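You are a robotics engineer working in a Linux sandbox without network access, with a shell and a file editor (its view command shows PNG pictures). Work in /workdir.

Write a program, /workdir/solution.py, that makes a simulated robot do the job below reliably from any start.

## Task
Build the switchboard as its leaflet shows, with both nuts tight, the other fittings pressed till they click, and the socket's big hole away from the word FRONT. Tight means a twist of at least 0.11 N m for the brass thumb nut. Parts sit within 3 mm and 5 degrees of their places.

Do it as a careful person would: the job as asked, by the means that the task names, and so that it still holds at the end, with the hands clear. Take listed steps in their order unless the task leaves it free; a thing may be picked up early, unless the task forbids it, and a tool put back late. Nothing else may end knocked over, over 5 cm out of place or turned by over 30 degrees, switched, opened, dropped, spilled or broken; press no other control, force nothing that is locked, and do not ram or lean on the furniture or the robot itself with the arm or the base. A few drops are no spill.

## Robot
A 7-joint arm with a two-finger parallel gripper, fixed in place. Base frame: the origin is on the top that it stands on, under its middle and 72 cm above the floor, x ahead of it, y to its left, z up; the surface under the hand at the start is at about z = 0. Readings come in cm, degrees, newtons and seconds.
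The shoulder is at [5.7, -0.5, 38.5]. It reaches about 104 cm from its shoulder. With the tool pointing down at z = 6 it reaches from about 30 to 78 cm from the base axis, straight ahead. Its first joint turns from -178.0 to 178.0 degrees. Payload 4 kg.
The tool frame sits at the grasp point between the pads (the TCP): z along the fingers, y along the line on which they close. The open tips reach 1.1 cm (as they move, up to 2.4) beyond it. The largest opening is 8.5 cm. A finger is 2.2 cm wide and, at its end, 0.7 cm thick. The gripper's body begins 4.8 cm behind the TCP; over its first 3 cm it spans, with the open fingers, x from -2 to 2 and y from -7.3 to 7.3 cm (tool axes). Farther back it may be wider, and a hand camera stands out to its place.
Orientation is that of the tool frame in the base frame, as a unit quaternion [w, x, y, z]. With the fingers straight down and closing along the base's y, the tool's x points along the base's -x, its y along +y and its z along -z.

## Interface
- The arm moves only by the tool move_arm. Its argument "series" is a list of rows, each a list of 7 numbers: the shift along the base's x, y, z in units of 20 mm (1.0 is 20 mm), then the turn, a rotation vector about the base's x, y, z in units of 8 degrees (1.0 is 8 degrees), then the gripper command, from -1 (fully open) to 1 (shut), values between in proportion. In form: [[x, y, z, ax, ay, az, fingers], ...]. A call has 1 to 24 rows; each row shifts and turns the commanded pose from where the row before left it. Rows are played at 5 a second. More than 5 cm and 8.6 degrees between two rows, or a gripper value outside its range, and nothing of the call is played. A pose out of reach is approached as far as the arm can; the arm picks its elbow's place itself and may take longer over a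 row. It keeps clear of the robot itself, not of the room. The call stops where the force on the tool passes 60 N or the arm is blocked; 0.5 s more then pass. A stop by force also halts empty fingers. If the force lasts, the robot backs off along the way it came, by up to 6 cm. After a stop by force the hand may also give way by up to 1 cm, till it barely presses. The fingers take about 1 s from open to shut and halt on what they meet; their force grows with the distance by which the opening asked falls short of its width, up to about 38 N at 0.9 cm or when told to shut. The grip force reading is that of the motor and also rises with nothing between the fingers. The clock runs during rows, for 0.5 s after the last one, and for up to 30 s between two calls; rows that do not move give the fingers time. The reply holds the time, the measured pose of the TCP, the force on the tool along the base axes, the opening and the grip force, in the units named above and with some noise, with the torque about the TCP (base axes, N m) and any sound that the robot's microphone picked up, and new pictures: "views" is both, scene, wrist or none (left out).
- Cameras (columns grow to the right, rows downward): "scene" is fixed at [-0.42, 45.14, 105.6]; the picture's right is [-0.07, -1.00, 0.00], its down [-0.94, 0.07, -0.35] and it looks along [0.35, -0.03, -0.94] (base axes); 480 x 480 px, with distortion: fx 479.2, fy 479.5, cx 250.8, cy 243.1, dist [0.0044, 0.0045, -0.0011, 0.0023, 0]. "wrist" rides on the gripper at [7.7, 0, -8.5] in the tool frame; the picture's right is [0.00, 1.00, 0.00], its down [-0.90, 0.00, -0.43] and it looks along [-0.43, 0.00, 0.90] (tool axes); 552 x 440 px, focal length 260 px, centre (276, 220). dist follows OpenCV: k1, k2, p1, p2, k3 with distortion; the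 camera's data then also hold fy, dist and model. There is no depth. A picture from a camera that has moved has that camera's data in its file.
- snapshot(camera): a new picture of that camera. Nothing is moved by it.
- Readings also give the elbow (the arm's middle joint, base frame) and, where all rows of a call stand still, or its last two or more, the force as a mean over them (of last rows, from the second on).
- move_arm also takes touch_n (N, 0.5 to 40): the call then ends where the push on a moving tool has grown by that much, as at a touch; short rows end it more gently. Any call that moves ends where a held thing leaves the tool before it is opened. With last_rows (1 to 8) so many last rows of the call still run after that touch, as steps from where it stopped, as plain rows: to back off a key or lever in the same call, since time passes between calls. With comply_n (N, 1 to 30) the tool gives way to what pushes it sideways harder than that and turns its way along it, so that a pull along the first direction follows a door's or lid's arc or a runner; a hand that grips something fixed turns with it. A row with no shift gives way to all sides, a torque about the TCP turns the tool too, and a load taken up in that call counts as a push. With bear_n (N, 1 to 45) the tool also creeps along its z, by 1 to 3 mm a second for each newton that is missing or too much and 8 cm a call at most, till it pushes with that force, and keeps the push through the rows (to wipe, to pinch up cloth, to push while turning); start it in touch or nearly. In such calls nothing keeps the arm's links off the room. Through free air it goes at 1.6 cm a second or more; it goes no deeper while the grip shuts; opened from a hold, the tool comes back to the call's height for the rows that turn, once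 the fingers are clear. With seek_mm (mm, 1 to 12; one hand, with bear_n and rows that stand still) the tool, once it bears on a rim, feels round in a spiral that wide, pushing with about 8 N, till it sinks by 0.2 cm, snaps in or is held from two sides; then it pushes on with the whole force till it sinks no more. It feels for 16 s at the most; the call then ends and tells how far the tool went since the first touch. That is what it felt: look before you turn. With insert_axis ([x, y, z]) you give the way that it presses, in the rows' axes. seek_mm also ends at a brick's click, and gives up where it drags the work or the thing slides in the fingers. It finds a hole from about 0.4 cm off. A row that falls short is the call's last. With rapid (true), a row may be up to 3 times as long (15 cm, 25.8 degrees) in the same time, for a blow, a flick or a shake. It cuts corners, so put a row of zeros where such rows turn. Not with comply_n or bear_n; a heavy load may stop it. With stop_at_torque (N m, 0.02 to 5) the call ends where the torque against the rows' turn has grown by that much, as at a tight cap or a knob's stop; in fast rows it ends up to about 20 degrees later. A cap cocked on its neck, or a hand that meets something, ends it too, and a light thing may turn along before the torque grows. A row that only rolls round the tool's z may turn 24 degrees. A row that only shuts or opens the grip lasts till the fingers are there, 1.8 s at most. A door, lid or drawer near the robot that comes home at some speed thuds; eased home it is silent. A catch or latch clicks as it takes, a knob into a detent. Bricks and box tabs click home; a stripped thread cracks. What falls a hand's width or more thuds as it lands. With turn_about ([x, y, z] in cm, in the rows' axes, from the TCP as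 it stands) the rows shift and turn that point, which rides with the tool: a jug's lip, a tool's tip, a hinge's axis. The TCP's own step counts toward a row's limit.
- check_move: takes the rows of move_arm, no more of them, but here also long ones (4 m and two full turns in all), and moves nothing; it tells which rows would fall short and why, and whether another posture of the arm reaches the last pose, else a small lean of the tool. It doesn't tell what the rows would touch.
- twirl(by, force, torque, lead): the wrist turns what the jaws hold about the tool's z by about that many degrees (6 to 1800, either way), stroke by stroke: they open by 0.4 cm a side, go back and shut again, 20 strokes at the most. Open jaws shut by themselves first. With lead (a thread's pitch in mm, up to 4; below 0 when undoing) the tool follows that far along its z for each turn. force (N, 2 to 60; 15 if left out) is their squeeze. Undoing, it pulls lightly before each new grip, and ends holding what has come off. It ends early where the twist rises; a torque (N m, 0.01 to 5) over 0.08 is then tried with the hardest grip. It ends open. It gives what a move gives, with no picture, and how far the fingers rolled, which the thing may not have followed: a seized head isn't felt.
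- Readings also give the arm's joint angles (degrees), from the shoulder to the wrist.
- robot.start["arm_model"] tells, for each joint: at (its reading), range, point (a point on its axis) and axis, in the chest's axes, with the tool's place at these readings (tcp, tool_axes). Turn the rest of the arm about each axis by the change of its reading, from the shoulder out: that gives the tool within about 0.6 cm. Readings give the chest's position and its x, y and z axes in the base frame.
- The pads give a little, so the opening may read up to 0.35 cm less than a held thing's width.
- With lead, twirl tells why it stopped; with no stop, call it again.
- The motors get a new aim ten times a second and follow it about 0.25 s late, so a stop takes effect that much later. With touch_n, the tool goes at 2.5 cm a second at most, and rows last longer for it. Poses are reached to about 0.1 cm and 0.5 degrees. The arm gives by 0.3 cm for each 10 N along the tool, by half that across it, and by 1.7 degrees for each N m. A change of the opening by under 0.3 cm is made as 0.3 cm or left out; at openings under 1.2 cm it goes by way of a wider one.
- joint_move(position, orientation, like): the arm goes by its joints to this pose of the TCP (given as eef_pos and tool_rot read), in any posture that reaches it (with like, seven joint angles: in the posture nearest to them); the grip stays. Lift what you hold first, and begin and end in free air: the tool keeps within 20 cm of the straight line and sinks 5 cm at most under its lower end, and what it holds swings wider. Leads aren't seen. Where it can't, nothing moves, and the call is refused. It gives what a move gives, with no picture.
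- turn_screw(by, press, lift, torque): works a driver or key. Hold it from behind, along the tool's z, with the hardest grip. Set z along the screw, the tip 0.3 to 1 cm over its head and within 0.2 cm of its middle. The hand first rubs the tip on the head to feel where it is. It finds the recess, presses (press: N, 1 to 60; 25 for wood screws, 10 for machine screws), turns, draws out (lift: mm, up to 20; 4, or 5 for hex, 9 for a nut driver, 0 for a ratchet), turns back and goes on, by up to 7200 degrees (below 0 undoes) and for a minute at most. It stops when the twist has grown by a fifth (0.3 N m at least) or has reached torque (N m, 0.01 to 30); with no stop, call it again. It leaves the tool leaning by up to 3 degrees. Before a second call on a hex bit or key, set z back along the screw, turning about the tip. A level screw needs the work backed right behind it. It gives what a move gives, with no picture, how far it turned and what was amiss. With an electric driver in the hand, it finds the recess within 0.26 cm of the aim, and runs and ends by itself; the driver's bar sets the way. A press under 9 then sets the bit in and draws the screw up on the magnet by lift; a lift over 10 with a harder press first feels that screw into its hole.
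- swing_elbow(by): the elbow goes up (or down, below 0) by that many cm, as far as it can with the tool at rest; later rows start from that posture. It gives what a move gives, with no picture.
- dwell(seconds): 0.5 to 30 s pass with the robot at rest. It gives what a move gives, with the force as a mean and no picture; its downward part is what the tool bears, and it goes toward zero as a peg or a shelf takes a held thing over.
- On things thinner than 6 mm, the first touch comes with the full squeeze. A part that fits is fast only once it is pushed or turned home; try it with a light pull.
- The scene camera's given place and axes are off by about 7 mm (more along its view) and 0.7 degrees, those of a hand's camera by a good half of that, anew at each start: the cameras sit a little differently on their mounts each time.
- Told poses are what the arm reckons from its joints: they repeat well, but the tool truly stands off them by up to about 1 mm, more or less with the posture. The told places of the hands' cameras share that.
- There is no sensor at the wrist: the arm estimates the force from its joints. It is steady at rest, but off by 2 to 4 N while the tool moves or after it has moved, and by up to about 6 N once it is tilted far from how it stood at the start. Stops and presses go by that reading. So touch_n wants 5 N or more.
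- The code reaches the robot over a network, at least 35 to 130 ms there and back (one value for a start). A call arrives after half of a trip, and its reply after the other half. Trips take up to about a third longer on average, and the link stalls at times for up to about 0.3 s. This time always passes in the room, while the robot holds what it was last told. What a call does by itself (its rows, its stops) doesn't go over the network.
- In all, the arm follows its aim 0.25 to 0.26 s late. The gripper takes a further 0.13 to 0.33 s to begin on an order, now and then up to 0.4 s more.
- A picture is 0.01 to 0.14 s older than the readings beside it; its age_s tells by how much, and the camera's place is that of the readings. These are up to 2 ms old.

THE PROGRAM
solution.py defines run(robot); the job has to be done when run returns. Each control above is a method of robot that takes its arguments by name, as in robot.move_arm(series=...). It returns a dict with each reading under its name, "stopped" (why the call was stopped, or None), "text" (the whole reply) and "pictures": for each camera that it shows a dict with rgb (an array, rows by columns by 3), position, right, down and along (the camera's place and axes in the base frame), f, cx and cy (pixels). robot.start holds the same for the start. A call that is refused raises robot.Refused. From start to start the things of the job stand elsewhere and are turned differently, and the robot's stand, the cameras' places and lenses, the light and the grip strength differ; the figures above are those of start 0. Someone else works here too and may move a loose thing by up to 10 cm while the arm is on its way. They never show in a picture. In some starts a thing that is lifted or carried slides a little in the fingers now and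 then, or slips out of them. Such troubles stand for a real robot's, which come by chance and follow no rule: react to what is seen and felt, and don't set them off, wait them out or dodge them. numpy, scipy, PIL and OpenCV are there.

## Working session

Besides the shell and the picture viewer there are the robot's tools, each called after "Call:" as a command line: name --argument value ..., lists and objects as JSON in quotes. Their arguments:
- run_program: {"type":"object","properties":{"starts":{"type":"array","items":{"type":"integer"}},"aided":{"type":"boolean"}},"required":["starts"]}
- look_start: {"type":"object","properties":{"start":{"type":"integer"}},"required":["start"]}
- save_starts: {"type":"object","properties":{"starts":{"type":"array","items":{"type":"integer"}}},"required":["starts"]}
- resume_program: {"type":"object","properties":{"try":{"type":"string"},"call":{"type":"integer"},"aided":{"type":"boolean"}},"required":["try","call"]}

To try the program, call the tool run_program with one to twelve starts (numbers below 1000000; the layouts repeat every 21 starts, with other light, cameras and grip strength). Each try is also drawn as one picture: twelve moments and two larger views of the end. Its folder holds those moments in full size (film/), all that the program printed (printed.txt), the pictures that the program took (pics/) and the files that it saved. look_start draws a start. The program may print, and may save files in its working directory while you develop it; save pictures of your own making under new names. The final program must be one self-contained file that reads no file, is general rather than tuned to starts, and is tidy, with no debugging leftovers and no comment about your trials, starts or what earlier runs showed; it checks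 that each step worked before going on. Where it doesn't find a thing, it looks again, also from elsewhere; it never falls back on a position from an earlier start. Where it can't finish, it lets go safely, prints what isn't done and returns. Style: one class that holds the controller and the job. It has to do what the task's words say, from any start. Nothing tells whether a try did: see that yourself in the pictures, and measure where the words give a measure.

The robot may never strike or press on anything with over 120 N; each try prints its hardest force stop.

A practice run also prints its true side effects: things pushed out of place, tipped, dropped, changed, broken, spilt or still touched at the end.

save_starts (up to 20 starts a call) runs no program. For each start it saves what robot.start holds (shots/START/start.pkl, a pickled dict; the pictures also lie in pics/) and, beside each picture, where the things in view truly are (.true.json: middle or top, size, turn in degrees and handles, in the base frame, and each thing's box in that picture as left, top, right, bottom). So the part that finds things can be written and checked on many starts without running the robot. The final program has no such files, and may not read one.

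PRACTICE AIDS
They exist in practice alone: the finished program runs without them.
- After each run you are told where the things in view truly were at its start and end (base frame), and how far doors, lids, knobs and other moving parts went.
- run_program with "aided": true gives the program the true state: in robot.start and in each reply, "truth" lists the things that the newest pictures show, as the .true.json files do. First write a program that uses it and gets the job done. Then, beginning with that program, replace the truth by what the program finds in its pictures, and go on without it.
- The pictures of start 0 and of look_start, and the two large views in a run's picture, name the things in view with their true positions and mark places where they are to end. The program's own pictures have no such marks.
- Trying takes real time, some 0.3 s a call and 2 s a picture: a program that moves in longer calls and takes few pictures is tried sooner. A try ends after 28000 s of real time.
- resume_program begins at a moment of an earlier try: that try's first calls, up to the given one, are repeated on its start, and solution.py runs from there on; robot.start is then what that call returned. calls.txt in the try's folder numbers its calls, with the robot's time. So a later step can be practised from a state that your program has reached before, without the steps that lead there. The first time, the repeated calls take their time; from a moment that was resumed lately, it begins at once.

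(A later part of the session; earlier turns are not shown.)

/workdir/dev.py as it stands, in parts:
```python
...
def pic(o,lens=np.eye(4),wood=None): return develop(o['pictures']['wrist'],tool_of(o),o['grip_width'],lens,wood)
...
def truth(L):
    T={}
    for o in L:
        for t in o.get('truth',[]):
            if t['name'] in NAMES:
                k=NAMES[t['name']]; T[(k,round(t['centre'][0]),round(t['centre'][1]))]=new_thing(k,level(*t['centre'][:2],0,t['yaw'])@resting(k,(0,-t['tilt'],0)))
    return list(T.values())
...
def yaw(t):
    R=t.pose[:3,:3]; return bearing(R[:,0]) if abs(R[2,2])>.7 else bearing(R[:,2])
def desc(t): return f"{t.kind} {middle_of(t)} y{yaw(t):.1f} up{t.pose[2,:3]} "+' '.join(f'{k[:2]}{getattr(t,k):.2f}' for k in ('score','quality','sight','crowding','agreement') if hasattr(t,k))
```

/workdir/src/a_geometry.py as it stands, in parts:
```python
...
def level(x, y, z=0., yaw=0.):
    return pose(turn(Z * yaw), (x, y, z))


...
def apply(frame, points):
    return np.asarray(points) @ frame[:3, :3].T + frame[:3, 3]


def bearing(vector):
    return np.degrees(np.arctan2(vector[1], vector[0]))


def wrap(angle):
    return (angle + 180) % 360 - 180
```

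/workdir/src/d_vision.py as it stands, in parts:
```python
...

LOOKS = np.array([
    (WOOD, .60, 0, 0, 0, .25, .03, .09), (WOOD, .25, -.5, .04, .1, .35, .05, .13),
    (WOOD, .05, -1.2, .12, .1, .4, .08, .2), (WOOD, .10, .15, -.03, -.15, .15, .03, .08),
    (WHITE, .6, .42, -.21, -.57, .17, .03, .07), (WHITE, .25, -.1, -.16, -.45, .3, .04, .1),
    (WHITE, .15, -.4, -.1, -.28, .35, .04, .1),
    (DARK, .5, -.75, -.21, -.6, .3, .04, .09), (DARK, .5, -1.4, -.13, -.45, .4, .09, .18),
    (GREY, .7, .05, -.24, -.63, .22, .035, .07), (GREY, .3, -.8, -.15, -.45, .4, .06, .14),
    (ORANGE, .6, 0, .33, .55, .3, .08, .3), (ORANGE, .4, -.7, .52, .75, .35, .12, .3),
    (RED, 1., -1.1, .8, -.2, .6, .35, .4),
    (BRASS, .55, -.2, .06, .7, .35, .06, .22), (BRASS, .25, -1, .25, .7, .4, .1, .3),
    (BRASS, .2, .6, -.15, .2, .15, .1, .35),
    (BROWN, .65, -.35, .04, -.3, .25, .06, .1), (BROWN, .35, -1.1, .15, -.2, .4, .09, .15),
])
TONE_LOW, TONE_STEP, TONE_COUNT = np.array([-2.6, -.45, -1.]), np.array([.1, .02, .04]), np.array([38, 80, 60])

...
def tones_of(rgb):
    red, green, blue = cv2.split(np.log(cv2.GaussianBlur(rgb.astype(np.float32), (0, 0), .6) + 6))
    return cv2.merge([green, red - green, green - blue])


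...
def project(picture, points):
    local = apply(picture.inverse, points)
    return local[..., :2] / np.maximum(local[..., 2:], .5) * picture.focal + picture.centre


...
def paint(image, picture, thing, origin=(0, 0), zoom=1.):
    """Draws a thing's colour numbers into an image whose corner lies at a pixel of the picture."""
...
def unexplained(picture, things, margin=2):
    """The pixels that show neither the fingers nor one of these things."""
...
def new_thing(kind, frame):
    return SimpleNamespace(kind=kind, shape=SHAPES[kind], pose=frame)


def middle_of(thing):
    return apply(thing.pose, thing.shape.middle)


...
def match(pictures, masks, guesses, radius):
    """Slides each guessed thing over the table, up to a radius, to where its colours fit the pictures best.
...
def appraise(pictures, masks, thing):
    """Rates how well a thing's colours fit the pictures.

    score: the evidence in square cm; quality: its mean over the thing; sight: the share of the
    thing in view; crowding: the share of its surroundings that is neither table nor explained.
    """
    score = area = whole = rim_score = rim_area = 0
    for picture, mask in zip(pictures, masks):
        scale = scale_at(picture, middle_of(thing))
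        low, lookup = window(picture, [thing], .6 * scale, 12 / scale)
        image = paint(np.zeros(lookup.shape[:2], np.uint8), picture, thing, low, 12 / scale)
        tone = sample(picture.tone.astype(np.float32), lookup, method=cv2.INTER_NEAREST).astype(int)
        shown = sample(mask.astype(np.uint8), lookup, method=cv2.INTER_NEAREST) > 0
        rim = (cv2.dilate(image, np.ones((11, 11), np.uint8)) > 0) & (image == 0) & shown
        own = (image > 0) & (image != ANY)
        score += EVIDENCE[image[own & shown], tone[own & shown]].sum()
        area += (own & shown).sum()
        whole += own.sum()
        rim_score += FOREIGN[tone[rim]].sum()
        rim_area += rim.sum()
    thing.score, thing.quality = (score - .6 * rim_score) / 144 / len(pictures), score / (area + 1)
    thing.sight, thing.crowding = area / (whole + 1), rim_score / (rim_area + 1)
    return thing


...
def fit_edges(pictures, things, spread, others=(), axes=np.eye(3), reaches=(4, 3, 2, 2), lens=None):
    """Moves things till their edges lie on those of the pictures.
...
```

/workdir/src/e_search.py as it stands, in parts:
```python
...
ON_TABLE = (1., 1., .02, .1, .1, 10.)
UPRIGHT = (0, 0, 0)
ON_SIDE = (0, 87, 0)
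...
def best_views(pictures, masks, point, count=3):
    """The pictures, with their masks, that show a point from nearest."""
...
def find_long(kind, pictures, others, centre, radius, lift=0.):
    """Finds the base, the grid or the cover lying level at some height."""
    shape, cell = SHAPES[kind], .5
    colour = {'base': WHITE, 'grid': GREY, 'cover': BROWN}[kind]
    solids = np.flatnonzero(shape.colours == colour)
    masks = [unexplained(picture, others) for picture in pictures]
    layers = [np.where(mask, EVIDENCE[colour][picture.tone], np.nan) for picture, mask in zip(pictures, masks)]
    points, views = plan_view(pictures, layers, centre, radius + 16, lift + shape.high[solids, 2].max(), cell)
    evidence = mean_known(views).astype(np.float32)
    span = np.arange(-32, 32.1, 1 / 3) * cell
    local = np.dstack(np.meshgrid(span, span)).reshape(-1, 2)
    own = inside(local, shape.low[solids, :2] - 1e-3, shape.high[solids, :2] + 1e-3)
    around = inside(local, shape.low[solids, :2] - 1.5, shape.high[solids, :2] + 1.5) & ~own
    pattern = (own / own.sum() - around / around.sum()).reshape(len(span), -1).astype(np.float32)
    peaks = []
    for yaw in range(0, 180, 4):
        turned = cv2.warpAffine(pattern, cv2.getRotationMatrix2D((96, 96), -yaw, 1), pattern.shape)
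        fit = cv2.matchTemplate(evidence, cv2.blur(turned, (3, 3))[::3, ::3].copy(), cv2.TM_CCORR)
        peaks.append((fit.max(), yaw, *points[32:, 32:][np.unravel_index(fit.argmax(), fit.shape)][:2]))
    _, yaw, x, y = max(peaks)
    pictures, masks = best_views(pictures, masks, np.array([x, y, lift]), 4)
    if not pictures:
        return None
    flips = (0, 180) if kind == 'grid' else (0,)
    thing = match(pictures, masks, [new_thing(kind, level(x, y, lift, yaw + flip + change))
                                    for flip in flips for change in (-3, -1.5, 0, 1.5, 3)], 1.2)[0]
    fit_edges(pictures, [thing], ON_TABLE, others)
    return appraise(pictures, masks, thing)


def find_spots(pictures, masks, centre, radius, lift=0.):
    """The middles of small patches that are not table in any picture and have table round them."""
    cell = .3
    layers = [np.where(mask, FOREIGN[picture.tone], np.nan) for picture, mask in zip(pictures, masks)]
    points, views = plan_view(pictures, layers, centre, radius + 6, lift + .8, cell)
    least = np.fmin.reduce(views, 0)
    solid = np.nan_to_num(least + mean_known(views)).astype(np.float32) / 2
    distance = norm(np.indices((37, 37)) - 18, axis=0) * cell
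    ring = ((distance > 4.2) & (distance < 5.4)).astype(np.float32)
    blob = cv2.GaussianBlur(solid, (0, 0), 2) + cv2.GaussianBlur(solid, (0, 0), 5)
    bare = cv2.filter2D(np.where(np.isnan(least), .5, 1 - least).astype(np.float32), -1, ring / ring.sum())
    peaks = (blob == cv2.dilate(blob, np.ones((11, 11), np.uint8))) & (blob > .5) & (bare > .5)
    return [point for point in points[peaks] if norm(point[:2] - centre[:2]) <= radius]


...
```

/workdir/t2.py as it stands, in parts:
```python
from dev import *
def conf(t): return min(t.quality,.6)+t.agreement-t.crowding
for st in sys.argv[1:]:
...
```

View /workdir/start0/pics/000_scene.png

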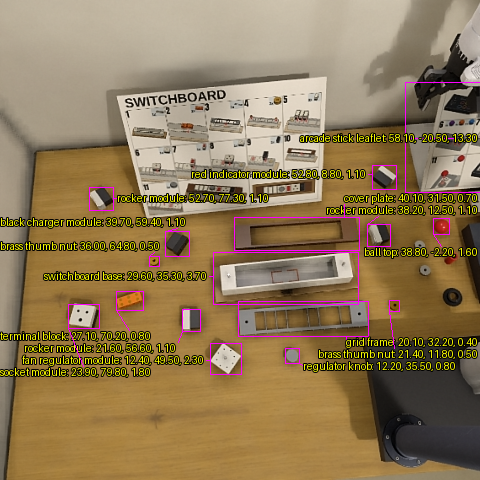

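View /workdir/v/s9.png

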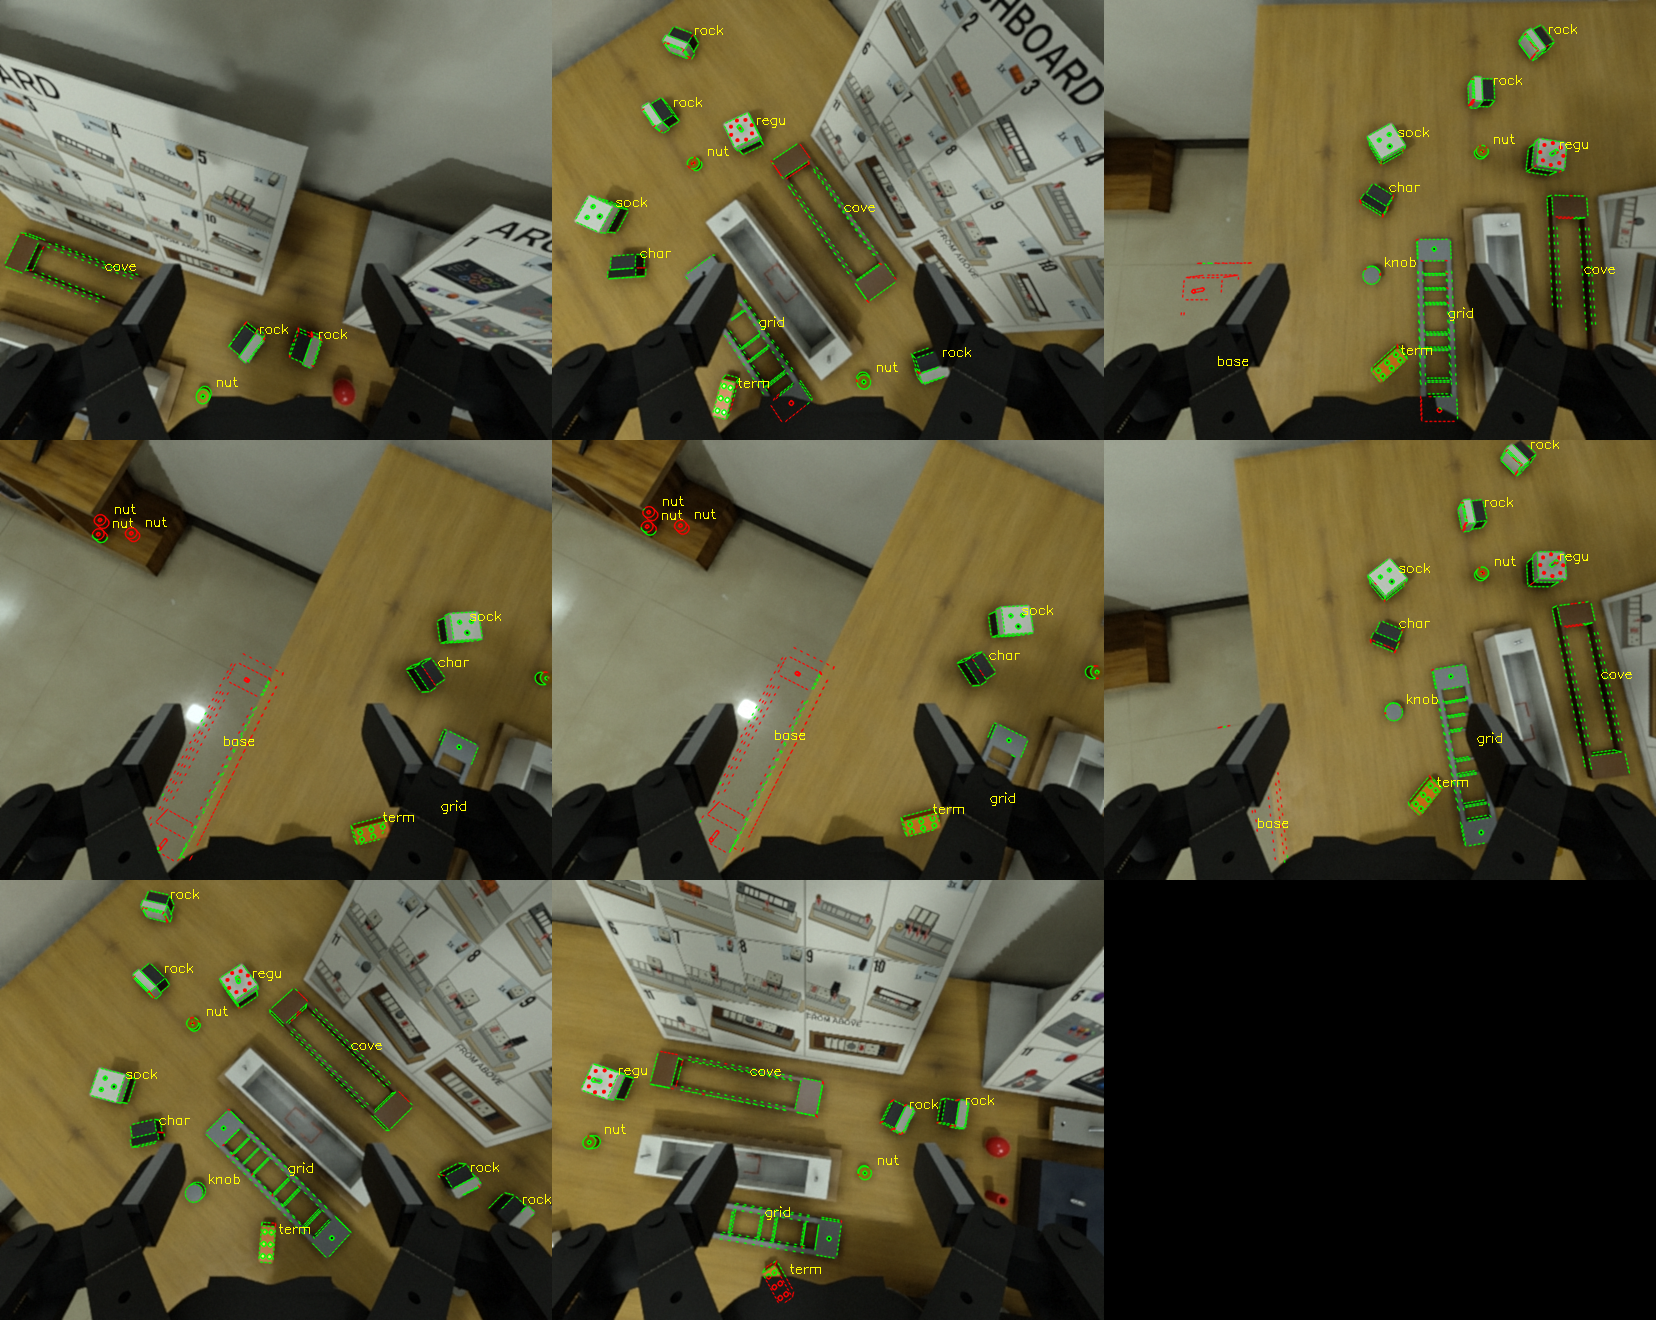

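```bash
cd /workdir && ls runs shots 2>/dev/null | head -80; cat survey_dev.py; python3 - <<'E'
from dev import *
for st in range(21):
    fs=glob.glob(f'runs/00[789]_start{st}/log.pkl')+glob.glob(f'runs/00[789]_start{st+21}/log.pkl')+glob.glob(f'runs/00[789]_start{st+42}/log.pkl')
    if not fs: print(st,'none'); continue
    L=pickle.load(open(fs[0],'rb')); T=truth(L)
    print(st,fs[0][5:-8],' '.join(f"{t.kind[:3]}({norm(middle_of(t)[:2]-[6,0]):.0f},{bearing(middle_of(t)[:2]-[6,0]):.0f},{wrap(yaw(t)-bearing(middle_of(t)[:2]-[6,0])):.0f})" for t in sorted(T,key=lambda t:t.kind)))
E
```

```text
runs:
002_start7
004_start0
005_start0
006_start0
007_start12
007_start7
008_start1
008_start10
008_start23
008_start3
008_start4
008_start42
008_start5
008_start6
008_start8
008_start9
009_start11
009_start13
009_start14
009_start15
009_start16
009_start17
009_start18
009_start19
009_start20
010_start0
011_start0
012_start0
013_start0
014_start0
015_start0
016_start0
017_start0
018_start0

shots:
0
1
10
11
12
13
14
15
16
17
18
19
2
20
21
22
23
28
3
38
4
42
49
5
6
7
8
9
import pickle
import numpy as np
from scipy.spatial.transform import Rotation as Rot
def turn(axis,deg):
    a=np.asarray(axis,float); return Rot.from_rotvec(a/np.linalg.norm(a)*np.radians(deg)).as_matrix()
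X,Y,Z=np.eye(3); S=np.array([6,0,38.48]); HAND=30.95; CAM=np.array([7.7,0,-8.5]); UP=np.diag([1.,-1,-1])
def pose(R,p):
    T=np.eye(4);T[:3,:3]=R;T[:3,3]=p;return T
def polar(T):
    W=T[:3,3]-HAND*T[:3,2]-S; az=np.degrees(np.arctan2(W[1],W[0])); R=turn(Z,-az)@T[:3,:3]
    ax=np.cross(-Z,R[:,2]); n=np.linalg.norm(ax); sw=ax/max(n,1e-9)*np.arctan2(n,-R[2,2])
    F=Rot.from_rotvec(-sw).as_matrix()@R
    return np.array([az,np.hypot(*W[:2]),T[2,3],sw[0],sw[1],np.degrees(np.arctan2(F[1,0],F[0,0]))])
def unpolar(c):
    A=turn(Z,c[0]); R=A@Rot.from_rotvec([c[3],c[4],0]).as_matrix()@turn(Z,c[5])@UP
    p=S+A[:,0]*c[1]+HAND*R[:,2]; p[2]=c[2]; return pose(R,p)
def run(robot):
    o=robot.start; q=o['tool_rot']; T=pose(Rot.from_quat([*q[1:],q[0]]).as_matrix(),o['eef_pos']); log=[o]
    def go(path,views=None):
        nonlocal T,o
        rows=[]
        for U in path:
            d=U[:3,3]-T[:3,3]; w=np.degrees(Rot.from_matrix(U[:3,:3]@T[:3,:3].T).as_rotvec()); n=int(np.ceil(max(np.linalg.norm(d)/4.8,np.linalg.norm(w)/8.4,1e-6)))
            rows+=[[*map(float,d/n/2),*map(float,w/n/8),-1]]*n; T=U
        rows+=[[0,0,0,0,0,0,-1]]*3
        while rows:
            o=robot.move_arm(series=rows[:24],**({'views':views} if views and len(rows)<=24 else {})); rows=rows[24:]
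            if o['stopped']: print(o['text'])
        if np.abs(T[:3,3]-o["eef_pos"]).max()>.3: print("short",o["text"])
    def arc(U,views):
        a,b=polar(T),polar(U); n=int(max(abs(a[0]-b[0])/5,abs(a[5]-b[5]+a[0]-b[0])/8,abs(a[1]-b[1])/4,abs(a[4]-b[4])/.13,1))+1
        go([unpolar(a+(b-a)*k/n) for k in range(1,n+1)],views)
    sc=o['pictures']['scene']; aim=sc['position']-sc['along']*sc['position'][2]/sc['along'][2]
    a0=np.degrees(np.arctan2(aim[1],aim[0]-6)); print('aim',aim,a0)
    U=T.copy();U[2,3]=34;go([U])
    def view(az,r,z,pitch):
        R=turn(Z,az)@turn(Y,-pitch)@UP; c=S+turn(Z,az)[:,0]*r; c[2]=z; return pose(R,c-R@CAM)
    azs=[a0+d for d in (-54,-18,18,54)]
    if polar(T)[0]>a0: azs=azs[::-1]
    for az in azs: arc(view(az,47,44,33),'wrist'); log.append(o)
    for az in azs[::-1]: arc(view(az,36,41,5),'wrist'); log.append(o)
    log.append(robot.snapshot(camera='scene'))
    pickle.dump(log,open('log.pkl','wb'))
0 008_start42 bas(42,56,-144) cha(68,60,175) cov(46,43,-133) gri(35,66,-156) ind(48,11,-58) kno(36,80,141) nut(71,65,-69) nut(19,37,-89) reg(50,83,-32) roc(59,75,13) roc(90,59,63) roc(35,21,79) soc(82,77,-0) ter(73,73,-148)
1 008_start1 bas(39,50,-138) cha(72,81,92) cov(46,41,-131) gri(33,67,-166) ind(40,15,-81) kno(81,72,-124) nut(50,75,28) nut(14,59,-123) reg(79,61,-58) roc(63,83,-132) roc(55,68,67) roc(19,20,-174) soc(64,70,113) ter(59,60,-106)
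2 008_start23 bas(40,54,-143) cha(68,74,16) cov(46,39,-129) gri(32,72,-174) ind(35,16,-157) kno(83,64,-133) nut(62,73,-166) nut(28,6,34) reg(73,85,-74) roc(80,70,159) roc(46,9,-164) roc(63,82,42) soc(52,77,65) ter(67,66,109)
3 008_start3 bas(37,49,-139) cha(59,64,-163) cov(47,43,-133) gri(31,67,-152) ind(32,14,82) kno(70,70,-178) nut(54,61,-18) nut(15,38,-96) reg(63,75,-155) roc(70,84,134) roc(50,79,174) roc(25,13,68) soc(67,63,-160) ter(79,73,137)
4 008_start4 bas(35,46,-136) cha(68,83,126) cov(47,43,-130) gri(29,61,-148) ind(37,17,-123) kno(33,82,179) nut(51,66,-86) nut(25,11,160) reg(72,55,12) roc(50,73,141) roc(74,76,66) roc(47,6,77) soc(59,77,47) ter(65,60,-128)
5 008_start5 bas(47,59,-149) cha(73,70,-54) cov(51,43,-132) gri(45,71,-161) ind(32,32,14) kno(82,80,5) nut(52,84,85) nut(28,80,-156) reg(41,87,123) roc(66,78,-180) roc(74,83,-171) roc(36,18,-30) soc(81,69,173) ter(67,60,174)
6 008_start6 bas(35,55,-148) cha(38,91,-45) cov(42,45,-135) gri(28,73,-163) ind(27,18,78) kno(72,74,-134) nut(45,85,-161) nut(15,17,-34) reg(58,70,90) roc(64,74,-59) roc(77,71,-72) roc(48,17,145) soc(63,65,-161) ter(56,93,-91)
7 007_start7 bas(35,-47,-135) cha(65,-34,41) cov(44,-58,-119) gri(30,-32,-149) ind(26,-93,141) kno(62,-23,-130) nut(56,-23,111) nut(16,-76,-131) reg(68,-13,-39) roc(24,-6,161) roc(54,-32,90) roc(37,-82,106) soc(56,-11,73) ter(74,-32,82)
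8 008_start8 bas(45,57,-150) cha(55,79,87) cov(51,46,-135) gri(37,73,-158) ind(47,15,102) kno(84,57,-75) nut(60,73,-56) nut(23,37,-142) reg(66,59,-168) roc(78,78,-148) roc(73,70,35) roc(32,17,133) soc(73,63,-135) ter(66,77,-139)
9 008_start9 bas(43,64,-153) cha(56,90,148) cov(53,53,-145) gri(36,75,-165) ind(33,9,-102) kno(43,91,83) nut(67,74,113) nut(27,42,-75) reg(69,66,14) roc(90,71,139) roc(77,76,103) roc(33,25,-134) soc(65,89,121) ter(29,87,133)
10 008_start10 bas(36,45,-133) cha(56,68,-173) cov(46,38,-126) gri(32,63,-153) ind(38,2,161) kno(80,63,118) nut(49,69,-142) nut(22,11,-86) reg(48,76,-166) roc(68,72,24) roc(65,60,70) roc(14,39,98) soc(73,55,86) ter(73,69,-146)
11 009_start11 bas(43,55,-142) cha(64,66,14) cov(48,43,-135) gri(37,68,-161) ind(44,13,-122) kno(39,80,25) nut(57,73,103) nut(24,72,-167) reg(84,64,-4) roc(62,80,100) roc(74,84,16) roc(30,27,-163) soc(71,62,-111) ter(54,84,99)
12 007_start12 bas(25,9,-97) cha(64,52,-121) cov(35,11,-100) gri(16,23,-117) ind(26,-57,-40) kno(31,51,-113) nut(35,45,-135) nut(19,-55,-44) reg(35,86,163) roc(38,69,48) roc(56,58,-130) roc(38,-28,50) soc(60,41,86) ter(30,68,-63)
13 009_start13 bas(39,56,-138) cha(79,76,105) cov(47,43,-131) gri(41,87,-34) ind(27,10,-77) kno(83,57,67) nut(56,69,-177) nut(21,62,-119) reg(61,56,-163) roc(61,73,135) roc(60,65,30) roc(43,10,49) soc(71,78,23) ter(72,61,-49)
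14 009_start14 bas(45,63,-153) cha(69,70,-173) cov(46,50,-140) gri(38,74,-161) ind(29,24,-57) kno(80,59,2) nut(57,77,-71) nut(30,43,80) reg(81,72,156) roc(53,95,80) roc(67,93,-144) roc(27,92,-100) soc(64,62,5) ter(67,79,-24)
15 009_start15 bas(45,56,-145) cha(90,65,-118) cov(53,49,-139) gri(43,75,-171) ind(32,26,170) kno(64,64,-53) nut(63,79,165) nut(27,59,31) reg(83,69,-93) roc(68,60,-80) roc(69,75,-112) roc(40,16,-19) soc(76,81,2) ter(75,65,-121)
16 009_start16 bas(50,61,-155) cha(78,80,96) cov(56,52,-144) gri(49,73,-160) ind(52,31,-48) kno(71,62,-28) nut(62,84,169) nut(31,81,-137) reg(90,67,112) roc(89,74,74) roc(71,84,-89) roc(37,37,122) soc(49,89,-36) ter(82,65,-22)
17 009_start17 bas(37,-47,-133) cha(58,-28,-77) cov(45,-55,-124) gri(24,-33,-151) ind(26,-94,145) kno(53,-32,175) nut(43,-17,-39) nut(21,-94,-83) reg(66,-26,-71) roc(75,-24,164) roc(58,-16,-154) roc(48,-89,32) soc(73,-34,159) ter(61,-38,-56)
18 009_start18 bas(43,63,-151) cha(72,70,-44) cov(45,48,-142) gri(36,81,-163) ind(26,24,-177) kno(63,71,-110) nut(64,83,-158) nut(18,62,-174) reg(56,85,130) roc(63,61,-97) roc(72,64,-144) roc(38,22,-175) soc(87,69,-92) ter(81,78,26)
19 009_start19 bas(43,55,-145) cha(63,74,81) cov(47,44,47) gri(40,86,8) ind(32,22,169) kno(39,70,25) nut(45,71,37) nut(25,57,82) reg(86,58,137) roc(60,89,121) roc(52,77,80) roc(24,23,-149) soc(63,58,70) ter(84,65,-96)
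20 009_start20 bas(36,50,-140) cha(72,74,-173) cov(42,36,-125) gri(29,60,-150) ind(47,1,178) kno(64,57,-110) nut(54,62,-5) nut(27,5,-107) reg(45,87,-18) roc(73,60,-153) roc(60,65,174) roc(32,76,-89) soc(77,53,69) ter(55,70,-156)
```

```bash
cd /workdir && python3 - <<'E'
from dev import *
ims=[]
for st,p in ((6,(19.9,4.2)),(19,(19.4,20.9)),(1,(13.2,12)),(3,(17.8,9.2)),(17,(4.5,-21))):
    f,lens,wood,good=pickle.load(open(f'v/fit{st}.pkl','rb')); L=pickle.load(open(f,'rb'))
    row=[]
    for o in L[1:9]:
        P=pic(o,lens,wood); c=project(P,np.array([*p,.5]))
        if 0<c[0]<552 and 0<c[1]<440: row.append(cv2.resize(cv2.getRectSubPix(P.rgb,(70,70),tuple(map(float,c))),(210,210),interpolation=cv2.INTER_CUBIC))
    row=(row+[np.zeros((210,210,3),np.uint8)]*5)[:5]; ims.append(np.hstack(row))
cv2.imwrite('v/a.png',np.vstack(ims)[...,::-1])
L=pickle.load(open('runs/008_start1/log.pkl','rb'))
for o in L[:9]: print(o['joint angles'],o['elbow'])
print([ (j['range'],j['at']) for j in L[0]['arm_model']['joints']] if 'joints' in L[0]['arm_model'] else L[0]['arm_model'])
for r in ('017','018'):
  for n,o in pickle.load(open(f'runs/{r}_start0/log.pkl','rb'))[:14]: print(n,o['joint angles'],o['eef_pos'],o['grip_width'])
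E
```

```text
[73.7, 22.3, -6.7, 92.0, 2.8, 65.8, 99.0] [11.0, 15.09, 77.4]
[64.6, 13.9, -55.5, 124.6, 45.8, 19.1, -43.6] [10.91, 8.41, 79.41]
[36.2, 11.6, -45.7, 124.8, 36.3, 16.8, -35.1] [12.89, 4.12, 79.79]
[5.5, 10.5, -38.9, 125.0, 29.2, 15.5, -27.6] [13.3, -0.02, 79.89]
[-20.8, 9.0, -27.5, 125.0, 18.8, 14.8, -17.9] [11.7, -2.8, 80.11]
[-29.0, 1.4, -33.2, 123.3, 1.0, 50.2, -0.7] [6.29, -0.91, 80.61]
[-14.6, 3.6, -56.3, 122.5, 4.2, 50.8, -3.8] [7.81, -1.29, 80.5]
[8.5, 5.6, -70.8, 122.7, 7.3, 50.5, -7.3] [9.6, -0.38, 80.41]
[38.6, 9.6, -78.7, 122.3, 13.2, 51.7, -14.6] [11.59, 3.1, 80.09]
{'at': [73.66, 22.29, -6.73, 92.04, 2.76, 65.78, 98.99], 'range': [[-175.0, 175.0], [-126.0, 126.0], [-175.0, 175.0], [2.0, 145.0], [-175.0, 175.0], [-117.0, 117.0], [-175.0, 175.0]], 'point': [[6.0, 0.0, -12.83], [6.52, -0.15, 0.0], [9.37, 7.33, 19.47], [10.99, 15.1, 38.96], [13.32, 33.99, 30.46], [14.81, 43.54, 26.12], [14.79, 43.56, 9.37]], 'axis': [[0.0, 0.0, 1.0], [-0.9596, 0.2813, 0.0], [-0.1067, -0.364, -0.9253], [-0.9835, 0.1753, 0.0445], [-0.1421, -0.9012, 0.4095], [-0.9878, 0.1559, 0.0005], [0.0003, -0.0009, 1.0]], 'slides': [False, False, False, False, False, False, False], 'tcp': [14.78, 43.57, -4.83], 'tool_axes': [[-1.0, -0.0003, 0.0003], [-0.0003, 1.0, 0.0009], [-0.0003, 0.0009, -1.0]]}
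start [71.0, 44.8, 38.1, 130.9, -69.3, 27.7, -153.0] [29.7, 22.83, 9.05] 2.97
3 [66.5, 43.4, 31.4, 130.4, -64.6, 23.2, -126.5] [29.66, 22.81, 8.8] 2.97
5 [67.3, 43.7, 32.6, 130.5, -65.5, 24.1, -130.8] [29.65, 22.81, 8.8] 2.97
7 [67.7, 43.8, 33.2, 130.5, -66.1, 24.5, -133.2] [29.67, 22.82, 8.8] 2.97
9 [68.2, 44.0, 33.8, 130.5, -66.6, 24.9, -135.7] [29.69, 22.83, 8.81] 2.97
11 [68.9, 44.3, 34.8, 130.6, -67.4, 25.5, -139.9] [29.66, 22.82, 8.8] 2.97
13 [62.2, 42.0, 25.4, 130.4, -59.9, 19.5, -108.7] [29.64, 22.82, 8.81] 2.97
15 [70.7, 45.1, 37.4, 130.8, -69.4, 27.2, -159.5] [29.65, 22.81, 8.8] 2.97
17 [71.2, 45.1, 37.6, 130.7, -68.9, 27.1, -158.0] [29.65, 22.82, 8.82] 3.13
19 [71.1, 45.2, 37.7, 130.5, -68.5, 27.4, -157.1] [29.66, 22.82, 8.83] 3.13
start [-30.3, 44.9, -60.6, 89.1, 40.8, 70.2, 142.7] [54.3, 2.99, 27.58] 8.53
2 [64.3, 42.3, -0.5, 128.8, 2.1, 8.8, -66.8] [20.09, 30.01, 7.56] 5.05
4 [64.6, 51.0, 0.0, 128.1, 1.7, 0.9, -66.4] [20.09, 30.07, 2.6] 2.57
5 [64.4, 42.4, -0.3, 128.8, 1.2, 8.8, -65.9] [20.1, 30.06, 7.52] 2.57
6 [51.7, 37.9, -3.6, 113.8, 4.6, 28.6, -57.1] [29.6, 33.06, 13.18] 0.0
11 [51.3, 30.8, -4.2, 111.4, 3.4, 38.1, -56.1] [29.59, 33.1, 18.91] 4.05
12 [35.1, 49.8, -10.0, 115.2, 47.3, 40.3, 14.2] [37.91, 14.17, 7.67] 6.97
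14 [37.7, 56.7, -6.3, 114.2, 51.2, 34.5, 9.1] [37.86, 14.16, 2.73] 4.48
15 [35.2, 49.7, -10.0, 115.3, 47.1, 40.3, 14.2] [37.86, 14.22, 7.73] 4.48
20 [115.6, 80.6, 23.1, 125.2, -2.1, -83.5, -27.1] [0.18, 56.4, 4.1] 6.48
21 [116.1, 77.2, 23.9, 136.3, -0.9, -91.3, -27.3] [0.66, 52.04, 8.43] 6.48
22 [83.5, 59.5, -24.2, 75.0, 26.8, 51.1, -17.9] [0.01, 57.99, 9.55] 6.89
24 [84.3, 64.1, -22.4, 75.0, 28.1, 46.3, -18.7] [0.03, 58.0, 4.59] 4.48
25 [83.7, 59.5, -23.8, 75.0, 26.4, 51.0, -17.7] [0.0, 58.03, 9.54] 4.48
```

View /workdir/v/a.png

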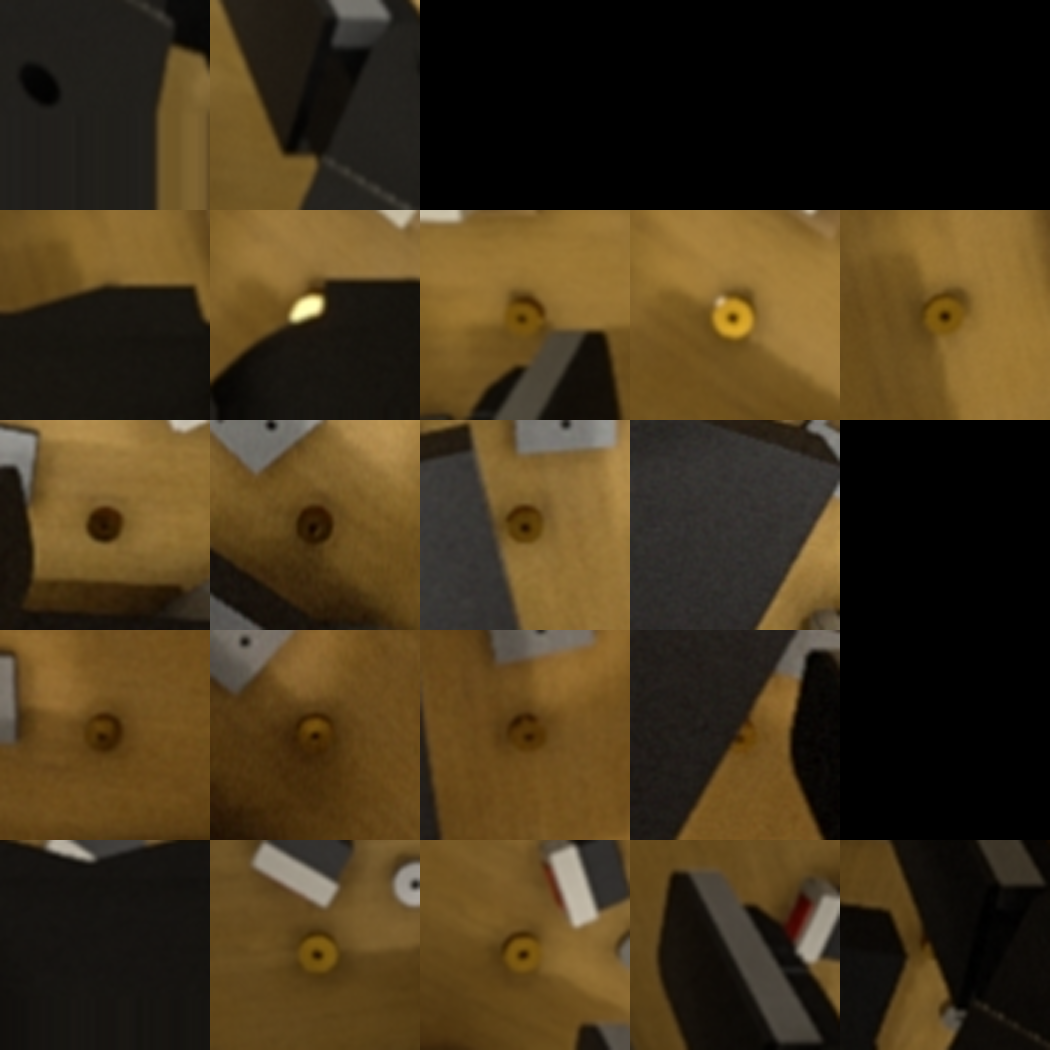

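```bash
cd /workdir && cat > em.py <<'E'
from dev import *
rng=np.random.default_rng(0); S={c:[] for c in range(ANY)}
for fn in sorted(glob.glob('v/fit*.pkl')):
    f,lens,wood,good=pickle.load(open(fn,'rb')); L=pickle.load(open(f,'rb'))
    if 'start14' in f: continue
    T=[new_thing(k,p) for k,p in good]
    miss=[u for u in truth(L) if min(norm(middle_of(u)-middle_of(t)) for t in T)>1]
    sc=L[0]['pictures']['scene']; aim=sc['position']-sc['along']*sc['position'][2]/sc['along'][2]
    b=[u for u in truth(L) if u.kind=='base'][0]
    print(f[9:-8],'a0 %.0f base %.0f'%(bearing(aim-SHOULDER),bearing(middle_of(b)-SHOULDER)),wood,end=' | ')
    for o in L[1:9]:
        P=pic(o,lens,wood); tn=tones_of(P.rgb)-P.wood
        im=np.zeros(P.clear.shape,np.uint8); ok=unexplained(P,miss,4)
        vis=[t for t in T if (apply(P.inverse@t.pose,t.shape.corners)[:,2]>2).all()]
        for t in sorted(vis,key=lambda t:-norm(middle_of(t)-P.camera[:3,3])): paint(im,P,t)
        for c in range(1,ANY):
            m=cv2.erode((im==c).astype(np.uint8),np.ones((3,3),np.uint8))>0
            if c in(WHITE,GREY,BROWN):
                x=tn[m&ok]; S[c].append(x[rng.permutation(len(x))[:600]])
            else: S[c].append(tn[m&ok][:1500])
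        a=(im>0).astype(np.uint8); ring=(cv2.dilate(a,np.ones((41,41),np.uint8))>0)&(cv2.dilate(a,np.ones((5,5),np.uint8))==0)&ok
        x=tn[ring]; x=x[(x[:,2]>-.25)|(x[:,0]<-1)&(x[:,1]>0)]; S[WOOD].append(x[rng.permutation(len(x))[:1000]])
K={WOOD:4,WHITE:3,DARK:2,GREY:2,ORANGE:2,RED:2,BRASS:4,BROWN:2}
for c in range(ANY):
    x=np.vstack(S[c]).astype(float); x=x[rng.permutation(len(x))[:40000]]
    I=LOOKS[LOOKS[:,0]==c]; 
    while len(I)<K[c]: I=np.vstack([I,I[0]+[0,0,.4,0,.1,0,0,0]])
    w,m,s=I[:,1]/I[:,1].sum(),I[:,2:5].copy(),I[:,5:].copy()
    for it in range(60):
        p=w*np.exp(-.5*(((x[:,None]-m)/s)**2).sum(2))/s.prod(1)/15.7
        r=p/(p.sum(1,keepdims=True)+.02)
        n=r.sum(0); w=n/n.sum(); m=(r.T@x)/n[:,None]; s=np.sqrt(np.einsum('nk,nkd->kd',r,(x[:,None]-m)**2)/n[:,None]+np.array([.08,.01,.025])**2)
    print('\n',c,len(x),'in %.2f'%(n.sum()/len(x))); print(np.c_[w,m,s])
pickle.dump(S,open('v/samples.pkl','wb'))
E
python3 em.py
```

```text
start1 a0 58 base 50 [4.92 0.23 0.6 ] | start10 a0 47 base 45 [4.76 0.25 0.69] | start11 a0 67 base 55 [4.83 0.24 0.71] | start12 a0 26 base 9 [4.82 0.27 0.72] | start13 a0 57 base 56 [4.74 0.27 0.8 ] | start15 a0 64 base 56 [4.81 0.21 0.59] | start16 a0 72 base 61 [4.74 0.23 0.69] | start17 a0 -44 base -47 [4.63 0.26 0.71] | start18 a0 68 base 63 [4.73 0.25 0.69] | start19 a0 55 base 55 [4.72 0.26 0.78] | start20 a0 42 base 50 [4.57 0.29 0.75] | start23 a0 58 base 54 [4.91 0.26 0.68] | start3 a0 63 base 49 [4.69 0.31 0.76] | start4 a0 61 base 46 [4.91 0.21 0.53] | start42 a0 48 base 56 [4.74 0.19 0.55] | start5 a0 71 base 59 [4.97 0.22 0.59] | start6 a0 73 base 55 [4.93 0.22 0.62] | start7 a0 -37 base -47 [5.01 0.2  0.62] | start8 a0 48 base 57 [4.8  0.27 0.66] | start9 a0 72 base 64 [4.75 0.16 0.67] | 
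 0 40000 in 0.99
[[ 0.33 -0.17  0.01  0.04  0.14  0.01  0.05]
 [ 0.14 -0.37  0.03  0.12  0.14  0.02  0.05]
 [ 0.02 -0.64  0.07  0.19  0.16  0.02  0.07]
 [ 0.51 -0.02 -0.01 -0.03  0.12  0.01  0.05]]

 1 40000 in 0.99
[[ 0.63  0.3  -0.21 -0.58  0.24  0.02  0.05]
 [ 0.28 -0.1  -0.17 -0.49  0.23  0.03  0.05]
 [ 0.1  -0.42 -0.12 -0.42  0.35  0.05  0.08]]

 2 40000 in 0.97
[[ 0.62 -0.76 -0.21 -0.6   0.23  0.03  0.05]
 [ 0.38 -1.39 -0.01 -0.23  0.47  0.08  0.21]]

 3 40000 in 0.96
[[ 0.79 -0.02 -0.23 -0.62  0.17  0.02  0.05]
 [ 0.21 -0.67 -0.15 -0.48  0.44  0.04  0.08]]

 4 17408 in 0.93
[[ 0.66 -0.13  0.35  0.56  0.18  0.04  0.23]
 [ 0.34 -0.83  0.56  0.92  0.23  0.1   0.25]]

 5 1623 in 0.96
[[ 0.45 -1.74  1.19 -0.13  0.28  0.2   0.11]
 [ 0.55 -0.94  0.54 -0.25  0.26  0.2   0.19]]

 6 19357 in 0.92
[[ 0.5  -0.19  0.06  0.75  0.15  0.02  0.14]
 [ 0.29 -0.72  0.23  0.94  0.38  0.09  0.27]
 [ 0.03  0.63 -0.16 -0.1   0.15  0.06  0.27]
 [ 0.18  0.16  0.01  0.51  0.16  0.02  0.12]]

 7 40000 in 0.95
[[ 0.8  -0.44  0.04 -0.28  0.2   0.05  0.12]
 [ 0.2  -1.48  0.24  0.11  0.38  0.08  0.2 ]]
```

```bash
cd /workdir && python3 - <<'E'
import re
s=open('src/d_vision.py').read()
a=s.index('LOOKS = np.array(['); b=s.index('TONE_LOW, TONE_STEP')
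s=s[:a]+'''LOOKS = np.array([
    (WOOD, .65, -.05, 0, 0, .2, .025, .075), (WOOD, .22, -.45, .04, .1, .25, .035, .09),
    (WOOD, .04, -1.1, .12, .15, .4, .07, .16), (WOOD, .09, .15, -.03, -.15, .15, .03, .08),
    (WHITE, .6, .33, -.21, -.57, .24, .03, .07), (WHITE, .27, -.1, -.17, -.48, .27, .04, .08),
    (WHITE, .13, -.42, -.11, -.36, .35, .05, .11),
    (DARK, .55, -.76, -.21, -.6, .27, .04, .08), (DARK, .45, -1.4, -.06, -.3, .45, .1, .22),
    (GREY, .75, 0, -.23, -.62, .2, .03, .07), (GREY, .25, -.7, -.15, -.47, .44, .05, .11),
    (ORANGE, .65, -.1, .35, .56, .25, .06, .27), (ORANGE, .35, -.8, .55, .88, .3, .11, .28),
    (RED, .45, -1.7, 1.15, -.13, .4, .25, .2), (RED, .55, -.9, .6, -.25, .4, .25, .25),
    (BRASS, .45, -.2, .06, .72, .22, .04, .18), (BRASS, .3, -.8, .23, .88, .4, .1, .3),
    (BRASS, .17, .16, .01, .5, .2, .035, .15), (BRASS, .08, .6, -.15, 0, .15, .08, .3),
    (BROWN, .75, -.42, .04, -.29, .23, .055, .11), (BROWN, .25, -1.3, .2, -.05, .42, .09, .22),
])
'''+s[b:]
open('src/d_vision.py','w').write(s)
s=open('src/e_search.py').read()
a=s.index('    peaks = []\n'); b=s.index('def find_spots')
s=s[:a]+'''    yaws = range(0, 180, 4)
    turned = [cv2.warpAffine(pattern, cv2.getRotationMatrix2D((96, 96), -yaw, 1), pattern.shape) for yaw in yaws]
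    fits = np.array([cv2.matchTemplate(evidence, cv2.blur(image, (3, 3))[::3, ::3].copy(), cv2.TM_CCORR)
                     for image in turned])
    best, points, found = fits.max(0), points[32:-32, 32:-32], []
    while len(found) < 5 and best.max() > .1 and not any(thing.trust > SURE for thing in found):
        peak = np.unravel_index(best.argmax(), best.shape)
        best[norm(points - points[peak], axis=2) < 10] = 0
        yaw = yaws[fits[:, peak[0], peak[1]].argmax()]
        views = best_views(pictures, masks, points[peak], 4)
        if views[0]:
            thing = match(*views, [new_thing(kind, level(*points[peak][:2], lift, yaw + flip + change))
                                   for flip in (0, 180)[:1 + (kind == 'grid')] for change in (-3, -1.5, 0, 1.5, 3)], 1.2)[0]
            fit_edges(views[0], [thing], ON_TABLE, others)
            found.append(appraise(*views, thing))
    return max(found, key=lambda thing: thing.trust, default=None)


'''+s[b:]
s=s.replace("UPRIGHT = (0, 0, 0)","LIKELY, SURE = .6, .9\nUPRIGHT = (0, 0, 0)")
open('src/e_search.py','w').write(s)
s=open('src/d_vision.py').read()
s=s.replace('''    thing.sight, thing.crowding = area / (whole + 1), rim_score / (rim_area + 1)
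''','''    thing.sight, thing.crowding = area / (whole + 1), rim_score / (rim_area + 1)
    thing.trust = min(thing.quality, .6) + thing.agreement - thing.crowding - 2 * max(0, .6 - thing.sight)
''').replace("shape=SHAPES[kind], pose=frame)","shape=SHAPES[kind], pose=frame, agreement=0.)")
open('src/d_vision.py','w').write(s)
s=open('t2.py').read()
s=s.replace("return min(t.quality,.6)+t.agreement-t.crowding","return t.trust")
open('t2.py','w').write(s)
s=open('dev.py').read()
s=s.replace("'agreement') if","'agreement','trust') if")
open('dev.py','w').write(s)
E
(python3 t2.py 1 3 4 5 6 7 8 9 10 11 > v/o1.txt 2>&1 & python3 t2.py 12 13 15 16 17 18 19 20 23 42 > v/o2.txt 2>&1; wait); cat v/o1.txt v/o2.txt | cut -c1-150 | sed 's/lens.*//'
```

```text
== 1 time 15.7 34 14 
   low nut [13.21 12.01  0.45] y-0.3 up[-0. -0.  1.] sc-0.08 qu0.20 si1.00 cr0.35 ag0.36 tr0.21 <- nut 0.21 0
== 3 time 13.0 32 14 
   low grid [18.2  28.39  0.44] y-85.2 up[ 0. -0.  1.] sc28.72 qu0.55 si0.79 cr0.38 ag0.72 tr0.67 <- grid 0.04 0
   low cover [40.43 32.37  0.66] y90.1 up[-0. -0.  1.] sc34.53 qu0.53 si0.81 cr0.26 ag0.71 tr0.70 <- cover 0.07 -0
== 4 time 21.0 39 14 
   low grid [20.24 25.14  0.4 ] y-87.0 up[0. 0. 1.] sc24.44 qu0.48 si0.75 cr0.34 ag0.70 tr0.61 <- grid 0.15 -0
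== 5 time 11.5 27 14 
== 6 time 10.4 23 14 
   low grid [14.04 26.82  0.4 ] y-90.1 up[ 0. -0.  1.] sc40.76 qu0.68 si0.75 cr0.38 ag0.66 tr0.72 <- grid 0.13 0
   low regulator [25.77 54.26  2.35] y-19.4 up[0. 0. 1.] sc20.89 qu0.82 si1.00 cr0.24 ag0.41 tr0.77 <- regulator 0.07 -1
   MISSED nut [19.9   4.2   0.45] y-17.0 up[0. 0. 1.] ag0.00
== 7 time 14.7 32 14 
== 8 time 15.2 39 14 
   low grid [16.8  35.5   0.38] y-84.7 up[ 0. -0.  1.] sc54.35 qu0.61 si1.00 cr0.21 ag0.71 tr0.80 <- grid 0.22 -0
   low cover [41.7  36.34  0.65] y90.9 up[ 0. -0.  1.] sc16.10 qu0.33 si0.68 cr0.15 ag0.76 tr0.66 <- cover 0.20 0
== 9 time 9.3 21 14 
   low grid [15.26 34.94  0.38] y-90.0 up[-0. -0.  1.] sc51.41 qu0.79 si0.81 cr0.37 ag0.69 tr0.72 <- grid 0.08 0
   BAD rocker [38.09  5.29  1.13] y-93.2 up[-1.    0.    0.05] sc18.64 qu0.90 si1.00 cr0.14 ag0.55 tr1.01 <- indicator 0.14 0
== 10 time 16.2 34 14 
   low grid [20.32 28.25  0.43] y-89.9 up[ 0. -0.  1.] sc35.71 qu0.52 si0.92 cr0.26 ag0.72 tr0.79 <- grid 0.14 -0
== 11 time 14.0 29 14 
   BAD rocker [48.74 10.01  1.13] y-109.5 up[-1.   -0.    0.05] sc16.96 qu0.81 si1.00 cr0.10 ag0.61 tr1.11 <- indicator 0.17 0
== 12 time 15.4 27 14 
   BAD rocker [ 20.39 -22.02   1.13] y-96.8 up[-1.   -0.    0.05] sc12.88 qu0.65 si0.90 cr0.08 ag0.53 tr1.05 <- indicator 0.13 -0
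== 13 time 15.6 37 14 
   low nut [16.07 18.74  0.45] y-0.2 up[-0. -0.  1.] sc1.03 qu0.37 si0.95 cr0.19 ag0.42 tr0.59 <- nut 0.05 0
== 15 time 15.0 40 14 
== 16 time 12.9 35 14 
   FALSE charger [22.89  8.73  1.8 ] y27.5 up[-0.  0.  1.] sc6.24 qu0.68 si0.50 cr0.06 ag0.32 tr0.66
   BAD rocker [50.65 27.13  1.13] y-17.4 up[-1.    0.    0.05] sc14.95 qu0.76 si0.99 cr0.09 ag0.58 tr1.09 <- indicator 0.09 0
== 17 time 15.9 35 14 
   low grid [ 26.59 -13.31   0.38] y176.0 up[-0. -0.  1.] sc41.91 qu0.65 si0.85 cr0.34 ag0.65 tr0.72 <- grid 0.12 -0
   low cover [ 31.88 -37.34   0.63] y1.3 up[ 0. -0.  1.] sc40.20 qu0.58 si0.82 cr0.20 ag0.72 tr0.78 <- cover 0.05 -0
== 18 time 18.4 41 14 
== 19 time 16.9 40 14 
   low rocker [28.45  9.6   1.13] y-124.9 up[-1.   -0.    0.05] sc11.62 qu0.66 si0.96 cr0.26 ag0.45 tr0.79 <- rocker 0.05 -1
   BAD rocker [35.73 12.03  1.13] y-168.8 up[-1.    0.    0.05] sc16.73 qu0.84 si1.00 cr0.10 ag0.62 tr1.12 <- indicator 0.08 -0
   low nut [19.32 20.92  0.45] y-0.0 up[-0.  0.  1.] sc-0.27 qu0.15 si1.00 cr0.34 ag0.34 tr0.16 <- nut 0.08 0
   low regulator [50.86 72.86  2.35] y14.9 up[0. 0. 1.] sc21.26 qu0.65 si1.00 cr0.27 ag0.43 tr0.76 <- regulator 0.14 0
== 20 time 17.5 35 14 
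   low socket [51.64 61.63  1.8 ] y121.6 up[ 0. -0.  1.] sc21.06 qu0.66 si1.00 cr0.34 ag0.51 tr0.78 <- socket 0.07 0
Traceback (most recent call last):
  File "/workdir/t2.py", line 10, in <module>
    things.append(find_long(k,P,things,np.array([25,10,0]),60))
                  ~~~~~~~~~^^^^^^^^^^^^^^^^^^^^^^^^^^^^^^^^^^^
  File "<string>", line 560, in find_long
  File "<string>", line 343, in unexplained
AttributeError: 'NoneType' object has no attribute 'pose'
```

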